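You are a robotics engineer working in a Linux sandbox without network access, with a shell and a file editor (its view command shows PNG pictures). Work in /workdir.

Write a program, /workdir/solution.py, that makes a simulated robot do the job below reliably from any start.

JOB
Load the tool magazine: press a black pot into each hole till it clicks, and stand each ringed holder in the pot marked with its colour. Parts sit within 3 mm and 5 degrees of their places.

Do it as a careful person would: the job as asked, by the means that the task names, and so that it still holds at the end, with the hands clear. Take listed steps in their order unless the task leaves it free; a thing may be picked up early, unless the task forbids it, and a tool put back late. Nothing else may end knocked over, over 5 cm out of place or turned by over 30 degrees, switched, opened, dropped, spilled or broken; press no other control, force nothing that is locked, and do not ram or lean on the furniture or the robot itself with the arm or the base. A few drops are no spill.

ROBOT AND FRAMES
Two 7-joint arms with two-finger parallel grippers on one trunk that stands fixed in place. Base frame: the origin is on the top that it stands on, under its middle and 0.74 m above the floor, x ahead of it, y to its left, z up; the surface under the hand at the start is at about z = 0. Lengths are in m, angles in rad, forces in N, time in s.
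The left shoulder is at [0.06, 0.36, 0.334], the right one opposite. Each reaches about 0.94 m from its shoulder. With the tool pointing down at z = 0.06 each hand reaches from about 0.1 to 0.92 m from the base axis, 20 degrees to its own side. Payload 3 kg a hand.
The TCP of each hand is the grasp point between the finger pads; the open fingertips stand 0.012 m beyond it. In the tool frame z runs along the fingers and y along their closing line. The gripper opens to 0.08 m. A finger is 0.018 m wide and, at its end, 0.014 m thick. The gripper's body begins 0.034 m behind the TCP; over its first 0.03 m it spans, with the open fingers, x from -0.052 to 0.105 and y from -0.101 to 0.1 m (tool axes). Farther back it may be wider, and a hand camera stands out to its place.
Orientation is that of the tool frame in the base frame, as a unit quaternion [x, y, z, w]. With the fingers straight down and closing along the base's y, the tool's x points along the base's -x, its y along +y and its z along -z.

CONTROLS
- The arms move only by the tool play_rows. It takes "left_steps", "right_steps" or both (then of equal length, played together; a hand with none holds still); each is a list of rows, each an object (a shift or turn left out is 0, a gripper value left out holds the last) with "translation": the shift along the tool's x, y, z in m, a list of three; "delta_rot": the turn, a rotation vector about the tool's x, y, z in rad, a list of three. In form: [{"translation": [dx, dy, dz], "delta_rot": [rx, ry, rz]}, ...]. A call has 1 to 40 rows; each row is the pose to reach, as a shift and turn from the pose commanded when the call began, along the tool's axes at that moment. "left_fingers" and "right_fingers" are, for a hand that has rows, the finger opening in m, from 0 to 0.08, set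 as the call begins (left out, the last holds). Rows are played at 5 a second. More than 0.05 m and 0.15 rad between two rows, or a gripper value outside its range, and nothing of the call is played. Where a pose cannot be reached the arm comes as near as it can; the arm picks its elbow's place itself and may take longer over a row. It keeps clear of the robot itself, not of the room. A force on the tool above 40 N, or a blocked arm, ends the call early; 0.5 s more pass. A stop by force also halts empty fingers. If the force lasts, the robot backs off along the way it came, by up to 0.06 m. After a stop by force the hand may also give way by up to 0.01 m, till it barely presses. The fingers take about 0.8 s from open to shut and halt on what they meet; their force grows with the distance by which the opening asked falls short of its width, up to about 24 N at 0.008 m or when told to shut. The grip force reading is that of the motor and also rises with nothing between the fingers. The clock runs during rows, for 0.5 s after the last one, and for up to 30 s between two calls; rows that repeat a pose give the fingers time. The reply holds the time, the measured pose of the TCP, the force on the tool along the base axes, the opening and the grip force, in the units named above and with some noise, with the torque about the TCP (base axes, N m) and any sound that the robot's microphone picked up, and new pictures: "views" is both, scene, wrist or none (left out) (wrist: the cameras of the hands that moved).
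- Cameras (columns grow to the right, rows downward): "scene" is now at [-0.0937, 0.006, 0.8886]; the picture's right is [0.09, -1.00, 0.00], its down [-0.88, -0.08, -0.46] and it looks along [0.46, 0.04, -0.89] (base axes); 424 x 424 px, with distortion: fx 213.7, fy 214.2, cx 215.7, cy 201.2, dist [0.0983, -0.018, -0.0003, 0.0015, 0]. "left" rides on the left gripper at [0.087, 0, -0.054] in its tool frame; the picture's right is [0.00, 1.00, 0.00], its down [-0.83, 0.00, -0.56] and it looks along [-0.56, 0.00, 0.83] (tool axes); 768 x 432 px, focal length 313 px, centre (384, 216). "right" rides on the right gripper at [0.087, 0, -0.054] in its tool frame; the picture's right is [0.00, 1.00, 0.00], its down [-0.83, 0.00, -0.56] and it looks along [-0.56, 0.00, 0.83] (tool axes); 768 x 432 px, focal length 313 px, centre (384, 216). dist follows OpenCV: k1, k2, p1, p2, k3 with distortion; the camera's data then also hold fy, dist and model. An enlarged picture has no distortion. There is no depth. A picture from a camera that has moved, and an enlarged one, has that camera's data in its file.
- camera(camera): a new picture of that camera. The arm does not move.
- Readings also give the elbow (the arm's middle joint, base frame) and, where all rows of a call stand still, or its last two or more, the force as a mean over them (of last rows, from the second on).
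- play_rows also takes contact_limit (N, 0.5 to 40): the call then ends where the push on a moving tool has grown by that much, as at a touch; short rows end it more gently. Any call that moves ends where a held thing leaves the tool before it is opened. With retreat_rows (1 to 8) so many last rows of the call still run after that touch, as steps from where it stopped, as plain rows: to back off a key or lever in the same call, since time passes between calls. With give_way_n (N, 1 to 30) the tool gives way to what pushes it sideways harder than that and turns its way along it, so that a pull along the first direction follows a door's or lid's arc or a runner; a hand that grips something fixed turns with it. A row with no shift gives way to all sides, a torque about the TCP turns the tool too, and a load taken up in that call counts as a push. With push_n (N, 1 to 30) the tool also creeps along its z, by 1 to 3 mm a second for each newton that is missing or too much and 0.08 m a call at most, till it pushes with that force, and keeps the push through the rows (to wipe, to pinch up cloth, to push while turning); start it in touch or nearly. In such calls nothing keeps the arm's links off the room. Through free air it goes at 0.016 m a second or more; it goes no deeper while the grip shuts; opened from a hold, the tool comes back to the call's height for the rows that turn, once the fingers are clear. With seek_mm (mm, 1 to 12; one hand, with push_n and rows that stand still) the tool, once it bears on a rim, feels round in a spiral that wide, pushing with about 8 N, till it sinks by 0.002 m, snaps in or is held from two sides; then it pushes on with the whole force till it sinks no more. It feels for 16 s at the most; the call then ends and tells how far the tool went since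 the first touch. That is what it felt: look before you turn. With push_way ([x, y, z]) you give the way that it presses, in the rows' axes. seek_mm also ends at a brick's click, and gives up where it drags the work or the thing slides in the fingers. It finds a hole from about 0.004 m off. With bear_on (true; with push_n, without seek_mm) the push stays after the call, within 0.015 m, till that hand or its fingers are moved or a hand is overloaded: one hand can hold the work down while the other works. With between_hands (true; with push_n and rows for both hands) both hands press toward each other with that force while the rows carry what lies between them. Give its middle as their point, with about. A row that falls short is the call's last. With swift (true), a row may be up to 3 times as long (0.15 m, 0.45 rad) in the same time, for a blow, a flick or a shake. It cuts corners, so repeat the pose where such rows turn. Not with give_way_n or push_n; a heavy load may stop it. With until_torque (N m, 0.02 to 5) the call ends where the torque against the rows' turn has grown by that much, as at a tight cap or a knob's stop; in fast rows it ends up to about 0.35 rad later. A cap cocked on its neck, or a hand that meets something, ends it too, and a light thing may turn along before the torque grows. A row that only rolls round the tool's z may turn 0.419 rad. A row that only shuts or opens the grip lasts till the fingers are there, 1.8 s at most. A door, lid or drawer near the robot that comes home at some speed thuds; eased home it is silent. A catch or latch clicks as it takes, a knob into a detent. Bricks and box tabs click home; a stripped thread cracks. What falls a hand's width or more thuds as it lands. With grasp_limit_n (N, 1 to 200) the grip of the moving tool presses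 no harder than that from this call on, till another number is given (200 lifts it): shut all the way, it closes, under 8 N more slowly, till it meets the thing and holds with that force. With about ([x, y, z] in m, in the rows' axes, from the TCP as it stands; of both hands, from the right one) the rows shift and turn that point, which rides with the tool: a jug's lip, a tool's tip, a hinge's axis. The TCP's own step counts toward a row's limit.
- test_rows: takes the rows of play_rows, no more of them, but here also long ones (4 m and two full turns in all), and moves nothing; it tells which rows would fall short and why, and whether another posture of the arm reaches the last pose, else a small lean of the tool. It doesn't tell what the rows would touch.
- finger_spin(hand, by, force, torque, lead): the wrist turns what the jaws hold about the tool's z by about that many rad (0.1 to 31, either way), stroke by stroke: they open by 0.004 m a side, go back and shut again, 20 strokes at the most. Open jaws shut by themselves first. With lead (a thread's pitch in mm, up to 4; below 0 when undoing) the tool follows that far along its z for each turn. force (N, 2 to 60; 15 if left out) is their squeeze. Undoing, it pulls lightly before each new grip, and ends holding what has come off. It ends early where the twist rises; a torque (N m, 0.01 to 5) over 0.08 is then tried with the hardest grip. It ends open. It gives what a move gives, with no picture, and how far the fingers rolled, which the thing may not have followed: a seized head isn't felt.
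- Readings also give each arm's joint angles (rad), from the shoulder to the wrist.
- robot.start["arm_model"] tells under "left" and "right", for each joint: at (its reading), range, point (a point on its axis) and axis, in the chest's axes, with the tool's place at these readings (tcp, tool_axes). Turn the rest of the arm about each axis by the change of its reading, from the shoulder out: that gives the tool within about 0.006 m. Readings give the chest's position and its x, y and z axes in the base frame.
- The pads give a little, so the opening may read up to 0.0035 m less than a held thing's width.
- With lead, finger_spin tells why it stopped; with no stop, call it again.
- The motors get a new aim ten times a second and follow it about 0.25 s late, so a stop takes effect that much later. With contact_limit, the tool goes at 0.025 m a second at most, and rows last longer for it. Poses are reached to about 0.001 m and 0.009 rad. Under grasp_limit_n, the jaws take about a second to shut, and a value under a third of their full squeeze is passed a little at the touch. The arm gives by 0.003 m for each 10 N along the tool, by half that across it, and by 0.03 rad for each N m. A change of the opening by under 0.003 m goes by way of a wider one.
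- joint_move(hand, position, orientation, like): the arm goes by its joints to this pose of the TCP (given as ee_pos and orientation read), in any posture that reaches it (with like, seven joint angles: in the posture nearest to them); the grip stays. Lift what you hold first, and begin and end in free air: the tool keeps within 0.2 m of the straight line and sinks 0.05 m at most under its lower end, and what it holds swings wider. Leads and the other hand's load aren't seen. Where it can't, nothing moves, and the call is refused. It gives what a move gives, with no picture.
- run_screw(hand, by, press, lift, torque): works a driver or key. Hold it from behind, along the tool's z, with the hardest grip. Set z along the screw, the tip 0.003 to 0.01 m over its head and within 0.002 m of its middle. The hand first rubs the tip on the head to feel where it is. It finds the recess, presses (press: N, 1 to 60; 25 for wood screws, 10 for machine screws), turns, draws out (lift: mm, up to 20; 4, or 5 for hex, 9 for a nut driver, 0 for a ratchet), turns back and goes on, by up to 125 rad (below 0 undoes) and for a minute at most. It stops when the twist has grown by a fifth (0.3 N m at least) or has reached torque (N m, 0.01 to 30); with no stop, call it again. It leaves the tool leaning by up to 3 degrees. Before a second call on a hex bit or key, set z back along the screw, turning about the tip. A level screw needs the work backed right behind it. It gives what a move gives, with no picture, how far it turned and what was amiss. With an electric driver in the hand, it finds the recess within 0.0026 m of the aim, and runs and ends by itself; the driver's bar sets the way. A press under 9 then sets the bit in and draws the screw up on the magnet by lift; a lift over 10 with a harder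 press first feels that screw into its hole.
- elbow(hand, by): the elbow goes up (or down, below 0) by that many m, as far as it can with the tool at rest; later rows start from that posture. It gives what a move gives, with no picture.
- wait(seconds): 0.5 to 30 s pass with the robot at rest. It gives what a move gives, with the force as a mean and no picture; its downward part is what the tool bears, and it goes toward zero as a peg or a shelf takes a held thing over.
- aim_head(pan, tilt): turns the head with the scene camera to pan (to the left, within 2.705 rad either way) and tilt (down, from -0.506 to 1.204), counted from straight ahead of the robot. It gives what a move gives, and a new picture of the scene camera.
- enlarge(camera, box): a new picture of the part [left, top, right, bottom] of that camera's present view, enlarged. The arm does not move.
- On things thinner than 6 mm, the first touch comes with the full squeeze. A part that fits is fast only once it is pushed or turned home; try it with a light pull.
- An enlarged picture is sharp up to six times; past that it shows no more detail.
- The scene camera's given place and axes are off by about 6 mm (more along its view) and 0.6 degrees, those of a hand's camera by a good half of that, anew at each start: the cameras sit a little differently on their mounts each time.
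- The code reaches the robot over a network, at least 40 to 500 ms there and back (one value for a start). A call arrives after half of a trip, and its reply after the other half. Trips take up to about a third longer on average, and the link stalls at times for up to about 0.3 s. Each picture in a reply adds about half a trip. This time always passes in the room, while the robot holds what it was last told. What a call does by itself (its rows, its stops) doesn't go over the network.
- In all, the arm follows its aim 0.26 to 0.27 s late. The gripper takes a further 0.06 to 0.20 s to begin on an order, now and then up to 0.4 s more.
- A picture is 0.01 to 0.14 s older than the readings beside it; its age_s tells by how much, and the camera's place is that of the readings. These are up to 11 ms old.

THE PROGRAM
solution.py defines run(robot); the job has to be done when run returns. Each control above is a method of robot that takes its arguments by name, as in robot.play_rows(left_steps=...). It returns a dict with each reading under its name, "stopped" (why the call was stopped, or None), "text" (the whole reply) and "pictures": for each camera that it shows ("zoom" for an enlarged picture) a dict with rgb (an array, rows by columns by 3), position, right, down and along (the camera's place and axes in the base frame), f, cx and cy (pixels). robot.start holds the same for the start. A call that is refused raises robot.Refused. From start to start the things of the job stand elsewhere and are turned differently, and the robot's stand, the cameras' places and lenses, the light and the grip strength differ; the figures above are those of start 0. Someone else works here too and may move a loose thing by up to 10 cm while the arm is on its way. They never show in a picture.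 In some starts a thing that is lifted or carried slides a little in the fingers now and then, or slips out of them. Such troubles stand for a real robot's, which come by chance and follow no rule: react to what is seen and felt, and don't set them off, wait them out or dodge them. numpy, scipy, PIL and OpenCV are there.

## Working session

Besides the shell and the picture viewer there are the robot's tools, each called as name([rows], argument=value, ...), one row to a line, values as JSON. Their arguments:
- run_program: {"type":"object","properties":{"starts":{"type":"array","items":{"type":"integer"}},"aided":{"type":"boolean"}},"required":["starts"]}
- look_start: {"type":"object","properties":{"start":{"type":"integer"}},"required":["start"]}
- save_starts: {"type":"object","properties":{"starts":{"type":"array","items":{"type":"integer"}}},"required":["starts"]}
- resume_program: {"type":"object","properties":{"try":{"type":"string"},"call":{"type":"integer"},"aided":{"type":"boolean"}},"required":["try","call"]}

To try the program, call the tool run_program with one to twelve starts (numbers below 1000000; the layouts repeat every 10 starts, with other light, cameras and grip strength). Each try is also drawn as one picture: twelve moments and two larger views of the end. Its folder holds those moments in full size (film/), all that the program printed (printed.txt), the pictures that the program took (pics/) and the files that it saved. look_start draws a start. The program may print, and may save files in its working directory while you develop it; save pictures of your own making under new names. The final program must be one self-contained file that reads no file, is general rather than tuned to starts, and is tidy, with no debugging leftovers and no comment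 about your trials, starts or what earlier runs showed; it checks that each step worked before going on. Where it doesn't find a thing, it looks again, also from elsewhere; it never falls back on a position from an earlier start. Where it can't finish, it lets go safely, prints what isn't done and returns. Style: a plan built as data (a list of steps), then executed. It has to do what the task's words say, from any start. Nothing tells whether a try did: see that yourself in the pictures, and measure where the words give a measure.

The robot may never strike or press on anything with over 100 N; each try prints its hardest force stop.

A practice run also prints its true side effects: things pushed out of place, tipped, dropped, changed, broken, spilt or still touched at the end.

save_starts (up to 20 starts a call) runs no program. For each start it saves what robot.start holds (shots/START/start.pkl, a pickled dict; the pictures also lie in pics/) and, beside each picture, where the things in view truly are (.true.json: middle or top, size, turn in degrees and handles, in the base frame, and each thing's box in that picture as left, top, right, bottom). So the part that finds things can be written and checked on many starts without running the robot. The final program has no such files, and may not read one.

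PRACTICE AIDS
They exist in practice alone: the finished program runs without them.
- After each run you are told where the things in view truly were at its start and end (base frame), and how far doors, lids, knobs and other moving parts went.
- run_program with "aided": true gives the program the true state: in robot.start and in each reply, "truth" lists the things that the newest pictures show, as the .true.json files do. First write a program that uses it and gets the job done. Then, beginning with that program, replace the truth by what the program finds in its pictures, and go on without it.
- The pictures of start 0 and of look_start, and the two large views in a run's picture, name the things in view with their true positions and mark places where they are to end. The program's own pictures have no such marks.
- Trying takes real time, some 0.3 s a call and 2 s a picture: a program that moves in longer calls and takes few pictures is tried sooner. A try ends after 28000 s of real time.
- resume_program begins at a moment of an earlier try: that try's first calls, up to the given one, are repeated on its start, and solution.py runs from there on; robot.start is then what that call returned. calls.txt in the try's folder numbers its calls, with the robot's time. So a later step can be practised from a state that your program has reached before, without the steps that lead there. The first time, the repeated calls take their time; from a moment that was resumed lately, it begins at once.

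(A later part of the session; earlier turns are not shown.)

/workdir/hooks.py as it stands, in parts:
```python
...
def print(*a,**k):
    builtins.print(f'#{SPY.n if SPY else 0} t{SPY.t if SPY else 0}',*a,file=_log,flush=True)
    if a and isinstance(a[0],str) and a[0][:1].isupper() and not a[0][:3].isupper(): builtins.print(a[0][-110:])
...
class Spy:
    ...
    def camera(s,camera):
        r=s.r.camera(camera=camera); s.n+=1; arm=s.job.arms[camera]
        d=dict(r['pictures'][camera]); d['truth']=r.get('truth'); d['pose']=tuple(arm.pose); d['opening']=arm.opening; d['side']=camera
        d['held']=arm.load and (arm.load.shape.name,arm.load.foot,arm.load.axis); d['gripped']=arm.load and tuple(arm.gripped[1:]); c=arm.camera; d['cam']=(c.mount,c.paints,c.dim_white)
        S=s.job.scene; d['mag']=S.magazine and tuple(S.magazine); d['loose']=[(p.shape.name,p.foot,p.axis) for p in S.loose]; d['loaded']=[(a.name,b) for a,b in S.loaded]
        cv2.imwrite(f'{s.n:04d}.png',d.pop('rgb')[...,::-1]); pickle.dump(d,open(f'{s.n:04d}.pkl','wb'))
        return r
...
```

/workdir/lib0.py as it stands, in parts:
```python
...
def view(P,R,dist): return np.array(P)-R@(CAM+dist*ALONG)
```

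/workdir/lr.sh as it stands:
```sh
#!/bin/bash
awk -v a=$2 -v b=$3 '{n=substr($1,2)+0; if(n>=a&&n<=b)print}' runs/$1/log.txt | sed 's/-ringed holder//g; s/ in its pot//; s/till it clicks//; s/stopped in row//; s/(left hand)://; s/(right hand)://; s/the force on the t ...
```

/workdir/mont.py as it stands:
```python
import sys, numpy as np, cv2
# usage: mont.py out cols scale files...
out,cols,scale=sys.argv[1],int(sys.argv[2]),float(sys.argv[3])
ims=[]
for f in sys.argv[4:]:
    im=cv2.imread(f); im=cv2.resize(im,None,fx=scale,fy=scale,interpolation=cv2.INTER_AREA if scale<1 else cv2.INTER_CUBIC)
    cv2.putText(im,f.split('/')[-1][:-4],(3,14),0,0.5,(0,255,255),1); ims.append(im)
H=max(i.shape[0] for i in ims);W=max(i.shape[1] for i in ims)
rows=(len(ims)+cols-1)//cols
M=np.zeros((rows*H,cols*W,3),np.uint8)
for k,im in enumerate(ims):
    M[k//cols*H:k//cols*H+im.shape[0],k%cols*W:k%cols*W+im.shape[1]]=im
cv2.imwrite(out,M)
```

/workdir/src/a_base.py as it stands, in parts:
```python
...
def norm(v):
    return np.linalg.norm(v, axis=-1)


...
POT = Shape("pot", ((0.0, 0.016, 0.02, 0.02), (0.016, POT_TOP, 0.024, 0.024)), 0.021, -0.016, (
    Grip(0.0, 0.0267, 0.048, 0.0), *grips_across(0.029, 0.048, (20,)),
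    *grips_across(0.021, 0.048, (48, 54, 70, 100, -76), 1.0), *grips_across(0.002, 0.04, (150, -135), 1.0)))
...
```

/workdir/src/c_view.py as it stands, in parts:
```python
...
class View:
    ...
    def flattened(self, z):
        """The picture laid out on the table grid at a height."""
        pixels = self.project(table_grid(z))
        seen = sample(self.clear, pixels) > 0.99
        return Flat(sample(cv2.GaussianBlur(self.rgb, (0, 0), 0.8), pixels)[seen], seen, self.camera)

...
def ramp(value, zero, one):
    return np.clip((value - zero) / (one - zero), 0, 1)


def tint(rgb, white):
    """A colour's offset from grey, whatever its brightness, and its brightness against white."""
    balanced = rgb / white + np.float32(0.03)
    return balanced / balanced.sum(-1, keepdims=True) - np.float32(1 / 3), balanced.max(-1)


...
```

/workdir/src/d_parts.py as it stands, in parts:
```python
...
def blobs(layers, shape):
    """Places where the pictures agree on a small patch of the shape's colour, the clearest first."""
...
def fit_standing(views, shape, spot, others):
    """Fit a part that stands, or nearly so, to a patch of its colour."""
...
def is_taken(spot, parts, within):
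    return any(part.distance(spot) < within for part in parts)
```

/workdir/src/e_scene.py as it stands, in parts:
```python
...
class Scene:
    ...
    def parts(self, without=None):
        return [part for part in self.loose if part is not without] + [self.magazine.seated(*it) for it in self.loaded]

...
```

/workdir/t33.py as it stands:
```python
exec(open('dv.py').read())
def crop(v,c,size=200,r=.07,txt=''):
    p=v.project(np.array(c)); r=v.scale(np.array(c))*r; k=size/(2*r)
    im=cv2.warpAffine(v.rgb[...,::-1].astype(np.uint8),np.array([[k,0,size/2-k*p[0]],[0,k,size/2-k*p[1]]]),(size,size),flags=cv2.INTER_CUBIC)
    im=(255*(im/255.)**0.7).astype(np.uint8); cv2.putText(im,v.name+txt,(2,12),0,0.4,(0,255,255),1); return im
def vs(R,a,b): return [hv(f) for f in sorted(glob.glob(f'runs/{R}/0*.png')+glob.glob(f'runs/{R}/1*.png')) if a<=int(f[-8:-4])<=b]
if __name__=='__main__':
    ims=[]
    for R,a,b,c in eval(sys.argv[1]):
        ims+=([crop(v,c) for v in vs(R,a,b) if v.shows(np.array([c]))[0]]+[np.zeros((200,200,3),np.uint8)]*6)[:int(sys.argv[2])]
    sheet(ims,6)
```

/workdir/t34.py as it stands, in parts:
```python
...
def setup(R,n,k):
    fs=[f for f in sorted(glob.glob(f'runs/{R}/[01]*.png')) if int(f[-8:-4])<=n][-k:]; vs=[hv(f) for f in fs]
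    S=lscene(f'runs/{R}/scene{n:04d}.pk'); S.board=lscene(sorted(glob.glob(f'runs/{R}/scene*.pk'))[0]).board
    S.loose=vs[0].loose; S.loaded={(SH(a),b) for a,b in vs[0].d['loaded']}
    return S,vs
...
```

run_program(starts=[50,53,55,56,58,59], aided=true)

```text
start 50: the program ran to its end; ended at 1368 s after 700 calls; force stops 0; side effects: none; picture: runs/019_start50/film.png
truly, at the start (base frame, m): tool magazine middle [0.431, 0.031, 0.025], turned 92.0 degrees; red-ringed holder middle [0.344, 0.319, 0.057], turned 37.0 degrees; teal-ringed holder middle [0.358, 0.49, 0.057], turned -139.0 degrees; yellow-ringed holder middle [0.658, 0.415, 0.053], turned 133.0 degrees; purple-ringed holder middle [0.629, 0.496, 0.064], turned 95.0 degrees; green-ringed holder middle [0.634, 0.25, 0.058], turned 92.0 degrees; orange-ringed holder middle [0.354, 0.218, 0.056], turned 102.0 degrees; blue-ringed holder middle [0.563, 0.32, 0.064], turned 90.0 degrees; pink-ringed holder middle [0.624, 0.329, 0.053], turned -95.0 degrees; white-ringed holder middle [0.203, 0.351, 0.05], turned 16.0 degrees; magazine pot middle [0.628, -0.317, 0.013], turned 88.0 degrees; magazine pot middle [0.563, -0.24, 0.018], turned 90.0 degrees; magazine pot middle [0.425, -0.421, 0.013], turned -29.0 degrees; magazine pot middle [0.328, -0.164, 0.013], turned 170.0 degrees; magazine pot middle [0.495, -0.24, 0.018], turned 90.0 degrees; magazine pot middle [0.495, -0.172, 0.018], turned 90.0 degrees
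truly, at the end (base frame, m): tool magazine middle [0.431, 0.031, 0.025], turned 92.0 degrees; red-ringed holder middle [0.536, 0.035, 0.091], turned -176.0 degrees; teal-ringed holder middle [0.509, 0.101, 0.091], turned -140.0 degrees; yellow-ringed holder middle [0.445, 0.135, 0.087], turned 134.0 degrees; purple-ringed holder middle [0.375, 0.12, 0.098], turned 90.0 degrees; green-ringed holder middle [0.307, 0.037, 0.064], turned 159.0 degrees; orange-ringed holder middle [0.334, -0.008, 0.09], turned 103.0 degrees; blue-ringed holder middle [0.382, -0.062, 0.092], turned 91.0 degrees; pink-ringed holder middle [0.453, -0.071, 0.085], turned -95.0 degrees; white-ringed holder middle [0.514, -0.034, 0.084], turned 109.0 degrees; magazine pot middle [0.381, -0.062, 0.041], turned 88.0 degrees; magazine pot middle [0.333, -0.008, 0.041], turned 91.0 degrees; magazine pot middle [0.453, -0.072, 0.041], turned -29.0 degrees; magazine pot middle [0.446, 0.135, 0.041], turned 160.0 degrees; magazine pot middle [0.331, 0.064, 0.041], turned 89.0 degrees; magazine pot middle [0.536, 0.035, 0.041], turned 90.0 degrees
Trying again: press a pot into the yellow hole till it clicks (dropped on purpose).
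Trying again: press a pot into the orange hole till it clicks (dropped on purpose).
Trying again: press a pot into the blue hole till it clicks (the pot part slipped from the fingers).
Trying again: press a pot into the blue hole till it clicks (dropped on purpose).
Trying again: press a pot into the white hole till it clicks (the pot part is no longer where it was).
Trying again: stand the white-ringed holder in its pot (dropped on purpose).
Putting off: stand the white-ringed holder in its pot (there is no room for the hand).
Putting off: stand the white-ringed holder in its pot (there is no room for the hand).
Trying again: stand the green-ringed holder in its pot (dropped on purpose).
Putting off: stand the green-ringed holder in its pot (its part was not found).
Putting off: stand the green-ringed holder in its pot (its part was not found).
Putting off: stand the green-ringed holder in its pot (its part was not found).
Putting off: stand the green-ringed holder in its pot (its part was not found).
Putting off: stand the green-ringed holder in its pot (its part was not found).
Not done: stand the green-ringed holder in its pot.

start 53: the program ran to its end; ended at 1119 s after 695 calls; force stops 0; side effects: none; picture: runs/019_start53/film.png
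truly, at the start (base frame, m): tool magazine middle [0.505, 0.09, 0.025], turned 90.0 degrees; red-ringed holder middle [0.601, 0.585, 0.02], turned 177.0 degrees; teal-ringed holder middle [0.683, 0.213, 0.057], turned -95.0 degrees; yellow-ringed holder middle [0.286, 0.358, 0.053], turned 76.0 degrees; purple-ringed holder middle [0.693, 0.462, 0.064], turned -147.0 degrees; green-ringed holder middle [0.695, 0.141, 0.058], turned 178.0 degrees; orange-ringed holder middle [0.477, 0.438, 0.062], turned 90.0 degrees; blue-ringed holder middle [0.69, 0.387, 0.058], turned -30.0 degrees; pink-ringed holder middle [0.372, 0.267, 0.051], turned 90.0 degrees; white-ringed holder middle [0.347, 0.497, 0.05], turned 177.0 degrees; magazine pot middle [0.509, -0.36, 0.013], turned 97.0 degrees; magazine pot middle [0.613, -0.19, 0.018], turned 90.0 degrees; magazine pot middle [0.698, -0.064, 0.013], turned -119.0 degrees; magazine pot middle [0.545, -0.258, 0.018], turned 90.0 degrees; magazine pot middle [0.372, -0.126, 0.013], turned -84.0 degrees; magazine pot middle [0.649, -0.345, 0.013], turned -165.0 degrees
truly, at the end (base frame, m): tool magazine middle [0.505, 0.09, 0.025], turned 90.0 degrees; red-ringed holder middle [0.61, 0.09, 0.091], turned -30.0 degrees; teal-ringed holder middle [0.585, 0.158, 0.091], turned -95.0 degrees; yellow-ringed holder middle [0.523, 0.194, 0.087], turned 76.0 degrees; purple-ringed holder middle [0.453, 0.181, 0.098], turned -147.0 degrees; green-ringed holder middle [0.407, 0.126, 0.092], turned 178.0 degrees; orange-ringed holder middle [0.406, 0.054, 0.09], turned 3.0 degrees; blue-ringed holder middle [0.453, -0.001, 0.092], turned -34.0 degrees; pink-ringed holder middle [0.523, -0.014, 0.085], turned 93.0 degrees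; white-ringed holder middle [0.586, 0.022, 0.084], turned -40.0 degrees; magazine pot middle [0.523, -0.013, 0.041], turned 97.0 degrees; magazine pot middle [0.406, 0.054, 0.041], turned 91.0 degrees; magazine pot middle [0.61, 0.09, 0.041], turned -119.0 degrees; magazine pot middle [0.453, -0.001, 0.041], turned 94.0 degrees; magazine pot middle [0.523, 0.193, 0.041], turned -85.0 degrees; magazine pot middle [0.585, 0.022, 0.041], turned -164.0 degrees
Trying again: press a pot into the yellow hole till it clicks (dropped on purpose).
Trying again: press a pot into the green hole till it clicks (the pot part slipped from the fingers).
Trying again: press a pot into the green hole till it clicks (dropped on purpose).
Trying again: press a pot into the blue hole till it clicks (dropped on purpose).
Trying again: stand the white-ringed holder in its pot (dropped on purpose).
Trying again: stand the white-ringed holder in its pot (the hand touched something on its way to the part).
Trying again: stand the orange-ringed holder in its pot (the left arm fell short by 8 mm).
Once more (the left arm fell short by 9 mm).
Once more (dropped on purpose).
Putting off: stand the orange-ringed holder in its pot (there is no room for the hand).
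Putting off: stand the orange-ringed holder in its pot (there is no room for the hand).
Putting off: stand the orange-ringed holder in its pot (there is no room for the hand).
Putting off: stand the orange-ringed holder in its pot (there is no room for the hand).
Putting off: stand the orange-ringed holder in its pot (there is no room for the hand).
Putting off: stand the orange-ringed holder in its pot (there is no room for the hand).
Trying again: stand the orange-ringed holder in its pot (its part had to be pulled clear first).
The magazine is loaded.

start 55: the program ran to its end; ended at 1017 s after 586 calls; force stops 0; side effects: none; picture: runs/019_start55/film.png
truly, at the start (base frame, m): tool magazine middle [0.487, 0.089, 0.025], turned 92.0 degrees; red-ringed holder middle [0.615, 0.554, 0.057], turned -90.0 degrees; teal-ringed holder middle [0.613, 0.302, 0.063], turned 90.0 degrees; yellow-ringed holder middle [0.679, 0.51, 0.053], turned 30.0 degrees; purple-ringed holder middle [0.382, 0.507, 0.064], turned 39.0 degrees; green-ringed holder middle [0.692, 0.26, 0.058], turned -125.0 degrees; orange-ringed holder middle [0.278, 0.336, 0.056], turned 61.0 degrees; blue-ringed holder middle [0.554, 0.566, 0.058], turned 101.0 degrees; pink-ringed holder middle [0.37, 0.284, 0.051], turned -62.0 degrees; white-ringed holder middle [0.688, 0.387, 0.05], turned -128.0 degrees; magazine pot middle [0.613, -0.258, 0.018], turned 90.0 degrees; magazine pot middle [0.68, -0.127, 0.013], turned -146.0 degrees; magazine pot middle [0.694, -0.207, 0.013], turned 113.0 degrees; magazine pot middle [0.703, -0.284, 0.013], turned 165.0 degrees; magazine pot middle [0.35, -0.249, 0.013], turned -82.0 degrees; magazine pot middle [0.362,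 -0.149, 0.013], turned -142.0 degrees
truly, at the end (base frame, m): tool magazine middle [0.487, 0.089, 0.025], turned 92.0 degrees; red-ringed holder middle [0.591, 0.092, 0.091], turned -91.0 degrees; teal-ringed holder middle [0.565, 0.158, 0.091], turned 87.0 degrees; yellow-ringed holder middle [0.501, 0.193, 0.087], turned 30.0 degrees; purple-ringed holder middle [0.431, 0.177, 0.098], turned 54.0 degrees; green-ringed holder middle [0.387, 0.121, 0.092], turned -52.0 degrees; orange-ringed holder middle [0.389, 0.049, 0.09], turned 71.0 degrees; blue-ringed holder middle [0.437, -0.004, 0.092], turned 105.0 degrees; pink-ringed holder middle [0.508, -0.014, 0.085], turned -52.0 degrees; white-ringed holder middle [0.569, 0.024, 0.084], turned -128.0 degrees; magazine pot middle [0.387, 0.121, 0.041], turned 89.0 degrees; magazine pot middle [0.565, 0.159, 0.041], turned -146.0 degrees; magazine pot middle [0.389, 0.049, 0.041], turned 10.0 degrees; magazine pot middle [0.508, -0.014, 0.041], turned 166.0 degrees; magazine pot middle [0.431, 0.178, 0.041], turned -97.0 degrees; magazine pot middle [0.502, 0.192, 0.041], turned -141.0 degrees
Trying again: press a pot into the yellow hole till it clicks (dropped on purpose).
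Trying again: press a pot into the purple hole till it clicks (the pot part slipped from the fingers).
Trying again: press a pot into the orange hole till it clicks (dropped on purpose).
Trying again: press a pot into the blue hole till it clicks (dropped on purpose).
Trying again: stand the white-ringed holder in its pot (dropped on purpose).
Trying again: stand the purple-ringed holder in its pot (dropped on purpose).
The magazine is loaded.

start 56: the program ran to its end; ended at 1187 s after 613 calls; force stops 0; side effects: none; picture: runs/019_start56/film.png
truly, at the start (base frame, m): tool magazine middle [0.495, 0.08, 0.025], turned 90.0 degrees; red-ringed holder middle [0.284, 0.365, 0.057], turned -7.0 degrees; teal-ringed holder middle [0.613, 0.302, 0.063], turned 90.0 degrees; yellow-ringed holder middle [0.351, 0.381, 0.019], turned -105.0 degrees; purple-ringed holder middle [0.691, 0.286, 0.064], turned -61.0 degrees; green-ringed holder middle [0.6, 0.503, 0.058], turned -138.0 degrees; orange-ringed holder middle [0.362, 0.339, 0.056], turned -26.0 degrees; blue-ringed holder middle [0.519, 0.525, 0.058], turned -28.0 degrees; pink-ringed holder middle [0.682, 0.145, 0.051], turned -174.0 degrees; white-ringed holder middle [0.687, 0.493, 0.05], turned -106.0 degrees; magazine pot middle [0.686, -0.163, 0.013], turned 69.0 degrees; magazine pot middle [0.613, -0.19, 0.018], turned 90.0 degrees; magazine pot middle [0.691, -0.018, 0.013], turned 90.0 degrees; magazine pot middle [0.709, -0.302, 0.013], turned 93.0 degrees; magazine pot middle [0.381, -0.25, 0.013], turned 151.0 degrees; magazine pot middle [0.545, -0.122, 0.018], turned 90.0 degrees
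truly, at the end (base frame, m): tool magazine middle [0.495, 0.08, 0.025], turned 90.0 degrees; red-ringed holder middle [0.599, 0.081, 0.091], turned -80.0 degrees; teal-ringed holder middle [0.575, 0.148, 0.091], turned 101.0 degrees; yellow-ringed holder middle [0.513, 0.184, 0.087], turned 58.0 degrees; purple-ringed holder middle [0.442, 0.171, 0.098], turned -61.0 degrees; green-ringed holder middle [0.396, 0.116, 0.092], turned -158.0 degrees; orange-ringed holder middle [0.397, 0.044, 0.09], turned -76.0 degrees; blue-ringed holder middle [0.442, -0.011, 0.092], turned -28.0 degrees; pink-ringed holder middle [0.513, -0.023, 0.085], turned -174.0 degrees; white-ringed holder middle [0.575, 0.013, 0.084], turned -31.0 degrees; magazine pot middle [0.396, 0.044, 0.041], turned 70.0 degrees; magazine pot middle [0.442, 0.171, 0.041], turned 90.0 degrees; magazine pot middle [0.6, 0.081, 0.041], turned 90.0 degrees; magazine pot middle [0.513, -0.023, 0.041], turned 116.0 degrees; magazine pot middle [0.396, 0.116, 0.041], turned 151.0 degrees; magazine pot middle [0.575, 0.148, 0.041], turned 90.0 degrees
Trying again: press a pot into the yellow hole till it clicks (dropped on purpose).
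Trying again: press a pot into the orange hole till it clicks (dropped on purpose).
Trying again: press a pot into the pink hole till it clicks (dropped on purpose).
Trying again: stand the white-ringed holder in its pot (dropped on purpose).
Trying again: stand the red-ringed holder in its pot (dropped on purpose).
The magazine is loaded.

start 58: the program ran to its end; ended at 1592 s after 887 calls; force stops 0; side effects: none; picture: runs/019_start58/film.png
truly, at the start (base frame, m): tool magazine middle [0.505, 0.09, 0.025], turned 90.0 degrees; red-ringed holder middle [0.545, 0.438, 0.063], turned 90.0 degrees; teal-ringed holder middle [0.465, 0.521, 0.057], turned 24.0 degrees; yellow-ringed holder middle [0.626, 0.558, 0.053], turned 9.0 degrees; purple-ringed holder middle [0.37, 0.372, 0.064], turned 63.0 degrees; green-ringed holder middle [0.69, 0.074, 0.058], turned -55.0 degrees; orange-ringed holder middle [0.556, 0.515, 0.056], turned -158.0 degrees; blue-ringed holder middle [0.347, 0.299, 0.058], turned 41.0 degrees; pink-ringed holder middle [0.477, 0.302, 0.057], turned 90.0 degrees; white-ringed holder middle [0.685, 0.283, 0.05], turned -99.0 degrees; magazine pot middle [0.583, -0.34, 0.013], turned -4.0 degrees; magazine pot middle [0.388, -0.103, 0.013], turned -170.0 degrees; magazine pot middle [0.663, -0.33, 0.013], turned -32.0 degrees; magazine pot middle [0.675, -0.13, 0.013], turned -52.0 degrees; magazine pot middle [0.545, -0.19, 0.018], turned 90.0 degrees; magazine pot middle [0.363, -0.237, 0.013], turned 69.0 degrees
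truly, at the end (base frame, m): tool magazine middle [0.505, 0.09, 0.025], turned 90.0 degrees; red-ringed holder middle [0.61, 0.09, 0.091], turned 90.0 degrees; teal-ringed holder middle [0.586, 0.158, 0.091], turned 24.0 degrees; yellow-ringed holder middle [0.523, 0.194, 0.087], turned 11.0 degrees; purple-ringed holder middle [0.453, 0.181, 0.098], turned 64.0 degrees; green-ringed holder middle [0.406, 0.126, 0.092], turned -59.0 degrees; orange-ringed holder middle [0.406, 0.054, 0.09], turned -149.0 degrees; blue-ringed holder middle [0.453, -0.001, 0.092], turned -2.0 degrees; pink-ringed holder middle [0.523, -0.014, 0.085], turned 90.0 degrees; white-ringed holder middle [0.585, 0.022, 0.084], turned -101.0 degrees; magazine pot middle [0.452, -0.001, 0.041], turned -5.0 degrees; magazine pot middle [0.523, 0.193, 0.041], turned -164.0 degrees; magazine pot middle [0.523, -0.014, 0.041], turned -23.0 degrees; magazine pot middle [0.61, 0.09, 0.041], turned -52.0 degrees; magazine pot middle [0.452, 0.181, 0.041], turned 152.0 degrees; magazine pot middle [0.406, 0.126, 0.041], turned 62.0 degrees
Trying again: press a pot into the yellow hole till it clicks (dropped on purpose).
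Trying again: press a pot into the yellow hole till it clicks (the pot part slipped from the fingers).
Trying again: press a pot into the yellow hole till it clicks (the right arm fell short by 9 mm).
Once more (the right arm fell short by 9 mm).
Once more (dropped on purpose).
Trying again: press a pot into the yellow hole till it clicks (the pot part is no longer where it was).
Trying again: press a pot into the purple hole till it clicks (dropped on purpose).
Trying again: press a pot into the purple hole till it clicks (the pot part is no longer where it was).
Trying again: press a pot into the purple hole till it clicks (the pot part is no longer where it was).
Trying again: press a pot into the blue hole till it clicks (the pot part did not stay in its place).
Trying again: press a pot into the blue hole till it clicks (the pot part is no longer where it was).
Trying again: press a pot into the pink hole till it clicks (the pot part slipped from the fingers).
Trying again: stand the white-ringed holder in its pot (dropped on purpose).
Trying again: stand the teal-ringed holder in its pot (dropped on purpose).
The magazine is loaded.

start 59: the program ran to its end; ended at 1034 s after 615 calls; force stops 0; side effects: none; picture: runs/019_start59/film.png
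truly, at the start (base frame, m): tool magazine middle [0.505, 0.09, 0.025], turned 90.0 degrees; red-ringed holder middle [0.39, 0.312, 0.057], turned 67.0 degrees; teal-ringed holder middle [0.556, 0.539, 0.057], turned 4.0 degrees; yellow-ringed holder middle [0.641, 0.534, 0.053], turned 86.0 degrees; purple-ringed holder middle [0.696, 0.335, 0.064], turned -91.0 degrees; green-ringed holder middle [0.389, 0.53, 0.058], turned -173.0 degrees; orange-ringed holder middle [0.477, 0.438, 0.062], turned 90.0 degrees; blue-ringed holder middle [0.613, 0.37, 0.064], turned 90.0 degrees; pink-ringed holder middle [0.477, 0.302, 0.057], turned 90.0 degrees; white-ringed holder middle [0.331, 0.405, 0.05], turned 171.0 degrees; magazine pot middle [0.715, 0.029, 0.013], turned 156.0 degrees; magazine pot middle [0.613, -0.19, 0.018], turned 90.0 degrees; magazine pot middle [0.621, -0.36, 0.013], turned -169.0 degrees; magazine pot middle [0.691, -0.23, 0.013], turned 14.0 degrees; magazine pot middle [0.545, -0.19, 0.018], turned 90.0 degrees; magazine pot middle [0.686, -0.158, 0.013], turned 4.0 degrees
truly, at the end (base frame, m): tool magazine middle [0.505, 0.09, 0.025], turned 90.0 degrees; red-ringed holder middle [0.61, 0.09, 0.091], turned 67.0 degrees; teal-ringed holder middle [0.585, 0.157, 0.091], turned 4.0 degrees; yellow-ringed holder middle [0.523, 0.194, 0.087], turned 86.0 degrees; purple-ringed holder middle [0.452, 0.181, 0.098], turned -92.0 degrees; green-ringed holder middle [0.407, 0.126, 0.092], turned -44.0 degrees; orange-ringed holder middle [0.406, 0.054, 0.09], turned 90.0 degrees; blue-ringed holder middle [0.453, 0.0, 0.092], turned 91.0 degrees; pink-ringed holder middle [0.523, -0.013, 0.085], turned 91.0 degrees; white-ringed holder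 middle [0.585, 0.023, 0.084], turned -94.0 degrees; magazine pot middle [0.61, 0.09, 0.041], turned 156.0 degrees; magazine pot middle [0.406, 0.126, 0.041], turned 89.0 degrees; magazine pot middle [0.585, 0.023, 0.041], turned -169.0 degrees; magazine pot middle [0.452, -0.001, 0.041], turned 13.0 degrees; magazine pot middle [0.452, 0.181, 0.041], turned 90.0 degrees; magazine pot middle [0.406, 0.054, 0.041], turned 5.0 degrees
Trying again: press a pot into the yellow hole till it clicks (dropped on purpose).
Trying again: press a pot into the orange hole till it clicks (dropped on purpose).
Trying again: press a pot into the pink hole till it clicks (dropped on purpose).
Putting off: stand the white-ringed holder in its pot (there is no room for the hand).
Trying again: stand the orange-ringed holder in its pot (dropped on purpose).
Putting off: stand the white-ringed holder in its pot (there is no room for the hand).
Trying again: stand the green-ringed holder in its pot (dropped on purpose).
Trying again: stand the green-ringed holder in its pot (the green part did not go home).
The magazine is loaded.
```

```bash
cd /workdir; cut -c1-260 /tmp/fh.txt /tmp/fp.txt; for r in 019_start53 019_start58; do n=$(grep "fell short" runs/$r/log.txt | head -1 | cut -d' ' -f1 | tr -d '#'); ./lr.sh $r $((n-4)) $((n+6)) | cut -c1-170; awk -v n=$n '$1>=n-3&&$1<=n+4' runs/$r/q.txt | cut -c1-110; done; ./lr.sh 019_start50 400 700 | grep -E "LETGO|MOVED|UPDATE" | cut -c1-140 | head -8
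```

```text
3 1 ['green'] 3 13  [([0.332, 0.144, 0.02], [-0.9, -0.3, 0.0])]
6 1 [] 2 13 Counter({'d holder in its pot (its part had to be pulled clear first).': 1}) []
3 2 [] 3 16 Counter({'d holder in its pot (its part had to be pulled clear first).': 1}) []
7 2 [] 3 14 Counter({'d holder in its pot (its part had to be pulled clear first).': 1}) []
8 2 [] 2 12 Counter({'d holder in its pot (its part had to be pulled clear first).': 1}) []
0 3 [] 2 11 Counter({'d holder in its pot (its part had to be pulled clear first).': 1}) []
1 3 [] 3 12 Counter({'d holder in its pot (its part had to be pulled clear first).': 1}) []
runs 30 drops 49 failed 1
2 1 [] 3 13 Counter({'hole till it clicks (its part had to be pulled clear first).': 1}) []
5 1 [] 2 12 Counter({'hole till it clicks (its part had to be pulled clear first).': 1}) []
8 1 ['pot'] 8 20 Counter({'hole till it clicks (its part had to be pulled clear first).': 2}) [([0.628, -0.42, 0.024], [-0.4, 0.9, 0.2])]
2 2 ['pot'] 2 11  [([0.623, 0.238, 0.005], [-0.0, -0.0, -1.0])]
runs 20 drops 60 failed 2
#468 t746.2 load [-68.1 0.5 39.8] [ 0.978 0.004 -0.21 ] [0.0, 0.2] op 0.0046 err [ -2.4 -11. 20.5] tilt 29.8/1
#471 t752.5 SLID orange [ -3. 1. -21.] [0.409, 0.071, 0.11] tilt 3 op 0.0049 tcp [0.409 0.075 0.15 ]
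#471 t752.5 Trying again: stand the orange (the left arm fell short by 8 mm).
#473 t753.7 load [-74.6 1.2 -13.9] [0.872 0.006 0.489] [0.0, 0.13] op 0.0045 err [-1.2 -3.7 12.3] tilt 40.7/3
#474 t755.0 Once more (the left arm fell short by 9 mm).
#476 t756.1 load [-74.6 1.4 -13.9] [0.872 0.006 0.489] [0.1, 0.1] op 0.0045 err [-1.8 -3. 12.2] tilt 41.4/3
469 left 0.478 0.439 0.156 0.2092 0.4098 0.6209 -0.162 0.241 -0.286 2.309 0.744 1.295 0.463
470 left 0.44 0.244 0.156 0.1826 0.3664 0.6366 -0.016 0.131 -0.087 2.594 1.236 1.227 0.414
471 left 0.409 0.075 0.15 0.2128 0.3248 0.6213 0.154 0.248 0.136 2.618 1.778 1.274 0.265
472 left 0.409 0.075 0.15 0.2128 0.3248 0.6213 0.154 0.246 0.136 2.618 1.78 1.272 0.265
474 left 0.408 0.076 0.191 0.1682 0.3324 0.6427 0.155 0.096 0.145 2.667 1.759 1.253 0.384
475 left 0.408 0.077 0.191 0.1682 0.3324 0.6427 0.155 0.096 0.145 2.665 1.759 1.253 0.384
#217 t462.1 load [ 0.1 1.3 29.4] [ 0. -0. -1.] [0.67] op 0.047 err [0.5 1.7 0.9] tilt 0.0/0
#218 t466.1 MOVED magazine pot [0.511, 0.164, 0.057] [0.503, 0.193, 0.058] 7 tcp [0.528 0.191 0.099]
#218 t466.1 Trying again: press a pot into the yellow hole (the right arm fell short by 9 mm).
#220 t467.3 load [ 3.7 1.3 29.2] [-0.139 0. -0.99 ] [0.33, 0.62] op 0.047 err [-0.1 1.3 1.7] tilt 7.6/6
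#221 t469.4 MOVED magazine pot [0.503, 0.194, 0.058] [0.5, 0.194, 0.057] 0 tcp [0.524 0.192 0.192]
#221 t469.4 Once more (the right arm fell short by 9 mm).
#223 t470.6 load [ 3.7 1.6 29.2] [-0.139 0. -0.99 ] [0.6, 0.6] op 0.047 err [-0.8 2.1 0.8] tilt 8.0/7
215 right 0.546 -0.189 0.036 0.271 -0.3088 0.5708 0.187 0.487 0.127 2.311 -0.175 0.353 0.468
216 right 0.547 -0.187 0.101 0.2302 -0.316 0.6088 0.155 0.319 0.175 2.339 -0.117 0.49 0.428
218 right 0.528 0.191 0.099 0.2679 -0.1611 0.4842 0.705 0.833 0.208 1.449 -0.202 0.874 0.972
219 right 0.528 0.192 0.099 0.2679 -0.1611 0.4842 0.705 0.833 0.208 1.449 -0.201 0.873 0.972
221 right 0.524 0.192 0.192 0.2475 -0.1796 0.5255 0.696 0.691 0.229 1.438 -0.169 1.031 0.956
222 right 0.524 0.192 0.192 0.2475 -0.1796 0.5255 0.696 0.691 0.229 1.438 -0.169 1.03 0.956
#423 t788.6 LETGO white [0.261 0.287 0.152] 0.1
#424 t790.0 MOVED red [0.344, 0.319, 0.057] [0.38, 0.335, 0.033] 69 tcp [0.316 0.219 0.152]
#424 t790.0 MOVED white [0.257, 0.283, 0.153] [0.302, 0.348, 0.02] 90 tcp [0.316 0.219 0.152]
#442 t823.3 UPDATE missing [] 8 views 24.6s [('red', [0.329, 0.323, 0.013], 69), ('white', [0.265, 0.316, 0.02], 91)]
#526 t993.3 LETGO green [0.368 0.109 0.113] 0.0
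#527 t995.5 MOVED green [0.366, 0.108, 0.132] [0.308, 0.035, 0.064] 122 tcp [0.334 0.063 0.106]
#545 t1031.5 UPDATE missing ['green'] 8 views 10.5s []
#555 t1056.5 UPDATE missing ['green'] 13 views 5.5s []
```

```bash
cd /workdir && ./lr.sh 019_start53 458 470 | cut -c1-170; ./lr.sh 019_start58 84 217 | grep -E "LETGO|MOVED|UPDATE|SLID|Trying" | cut -c1-150; python3 t33.py "[('019_start50',528,545,(.312,.04,.064)),('019_start58',86,104,(.511,.164,.06))]" 6; python3 mont.py v/m2.png 2 0.78 runs/019_start53/0468.png runs/019_start53/0473.png; python3 -c "
import cv2,numpy as np
a=cv2.imread('v/m1.png');b=cv2.imread('v/m2.png');cv2.imwrite('v/m1.png',np.vstack([a,cv2.resize(b,(1200,b.shape[0]))]))"
```

```text
#458 t732.7 measure [0.5853 0.022 0.0341] [0.7, 0.7] err [-0.7 -0. 0.1] tilt 0.0/0
#458 t732.7 CHOOSE orange left [0.476 0.438 0.007] tilt 0 lean 48 h 0.037 head 1.4 cost 0.5
#460 t737.1 measure [0.4775 0.4372 0.0077] [0.83, 0.83] err [ 0.5 -0.8 1.7] tilt 0.0/0
#462 t738.7 measure [0.4773 0.4371 0.0066] [0.87, 0.69] err [ 0.3 -0.9 0.6] tilt 0.0/0
#464 t741.7 measure [0.4771 0.4373 0.0059] [0.83, 0.76] err [ 0.1 -0.7 -0.1] tilt 0.0/0
#468 t746.2 load [-68.1 0.5 39.8] [ 0.978 0.004 -0.21 ] [0.0, 0.2] op 0.0046 err [ -2.4 -11. 20.5] tilt 29.8/1
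#84 t135.9 LETGO pot [0.511 0.163 0.1 ] 0.0
#85 t137.1 MOVED magazine pot [0.511, 0.163, 0.083] [0.511, 0.164, 0.057] 0 tcp [0.524 0.193 0.09 ]
#85 t137.1 Trying again: press a pot into the yellow hole (dropped on purpose).
#103 t170.8 UPDATE missing ['pot'] 8 views 17.9s []
#113 t197.4 UPDATE missing ['pot'] 13 views 15.6s []
#130 t233.2 UPDATE missing ['pot'] 21 views 20.8s []
#140 t264.8 UPDATE missing ['pot'] 26 views 24.0s []
#151 t300.2 Trying again: press a pot into the yellow hole (the pot part slipped from the fingers).
#169 t330.1 UPDATE missing ['pot'] 8 views 15.5s []
#179 t355.6 UPDATE missing ['pot'] 13 views 18.0s []
#196 t394.1 UPDATE missing ['pot'] 21 views 30.6s []
#206 t429.2 UPDATE missing ['pot'] 26 views 22.5s []
```

View /workdir/v/m1.png

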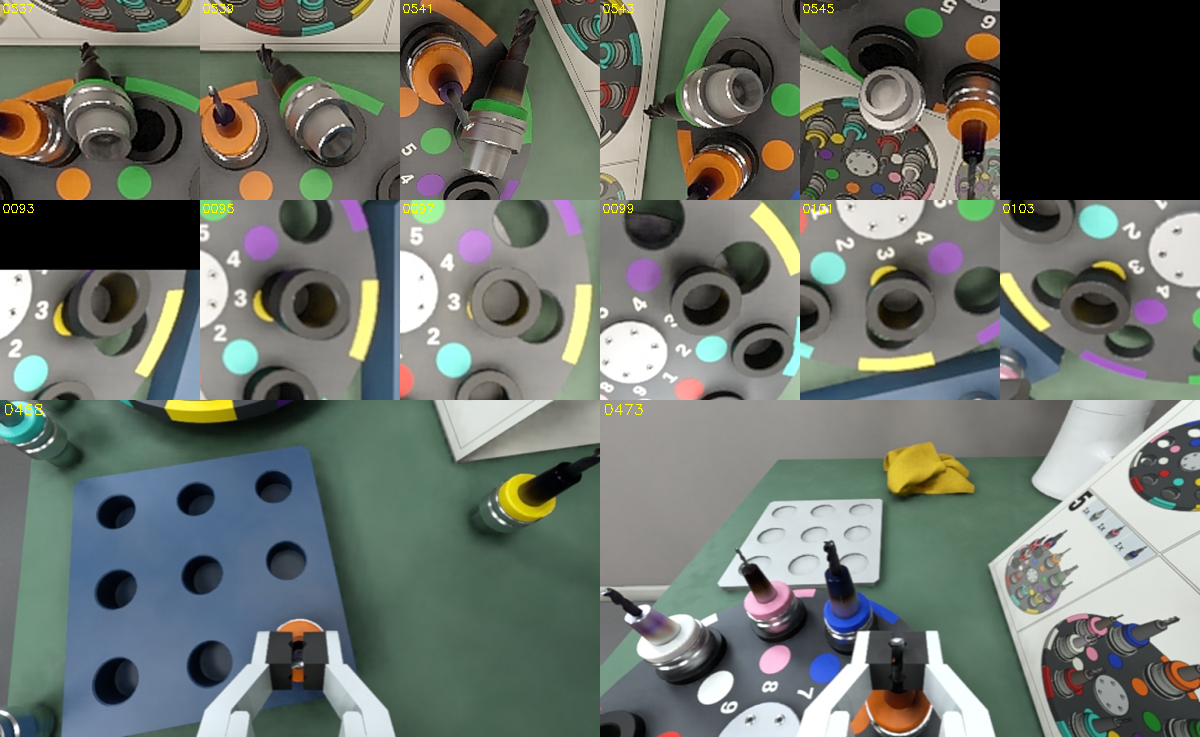

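```bash
cd /workdir && cat > t35.py <<'EOF'
exec(open('t34.py').read().split("def one")[0])
C=[('019_start58',103,8,(.511,.164,.065)),('019_start58',169,8,(.511,.164,.065)),('015_start41',116,13,(.549,.045,.065)),('015_start41',340,13,(.402,.127,.056)),('018_start57',194,13,(.41,.046,.066)),('018_start54',386,13,(.526,.003,.07))]
L0=likeness
for R,n,k,c in C:
    S,vs=setup(R,n,k); vs=vs[:4]+vs[-4:]; c=np.array(c); likeness=L0
    print('direct %.2f'%fit_standing(vs,POT,c,[]).sureness,end=' ')
    layers = {z: [view.flattened(z) for view in vs] for z in (0.025, 0.035, 0.046, 0.058, 0.07, 0.082)}
    for hi,lo,h in((.9,.2,0),(.9,.2,1),(.5,.15,1),(.4,.15,1),(.3,.15,1)):
        def likeness(rgb,shape,camera,lenient=False):
            hue, light = tint(rgb, camera.dim_white); return ramp(light, hi, lo) * (1 if h else ramp(norm(hue), 0.06, 0.035))
        sp=[s for s in blobs({z:layers[z] for z in (.058,.07)},POT) if norm((s-S.magazine.centre)[:2])<.15 and not is_taken(s,S.parts(),.012)]
        d=[norm((s-c)[:2]) for s in sp]+[1]; i=np.argmin(d); print(f'{i:2d}/{len(sp):2d} {d[i]*1000:3.0f}',end=' | ')
    print(R,n)
EOF
python3 t35.py
```

```text
direct 0.78  2/13  14 |  7/13   5 |  2/ 9  17 |  1/ 9   3 |  0/ 8   1 | 019_start58 103
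direct 0.82  2/13  20 |  5/12  22 |  2/ 9  17 |  1/ 9   1 |  0/ 8   1 | 019_start58 169
direct 0.28  3/10   3 |  2/14  12 |  4/ 9   3 |  4/11   6 |  3/ 7   6 | 015_start41 116
direct 0.34  0/ 7   7 |  4/11   7 |  0/ 6   7 |  0/ 5   4 |  0/ 4   7 | 015_start41 340
direct 0.80  0/ 7   6 |  2/11  10 |  0/ 5   6 |  0/ 4   6 |  0/ 5   8 | 018_start57 194
direct 0.37  0/ 6   7 |  0/10   7 |  0/ 4   9 |  1/ 2   9 |  0/ 2   9 | 018_start54 386
```

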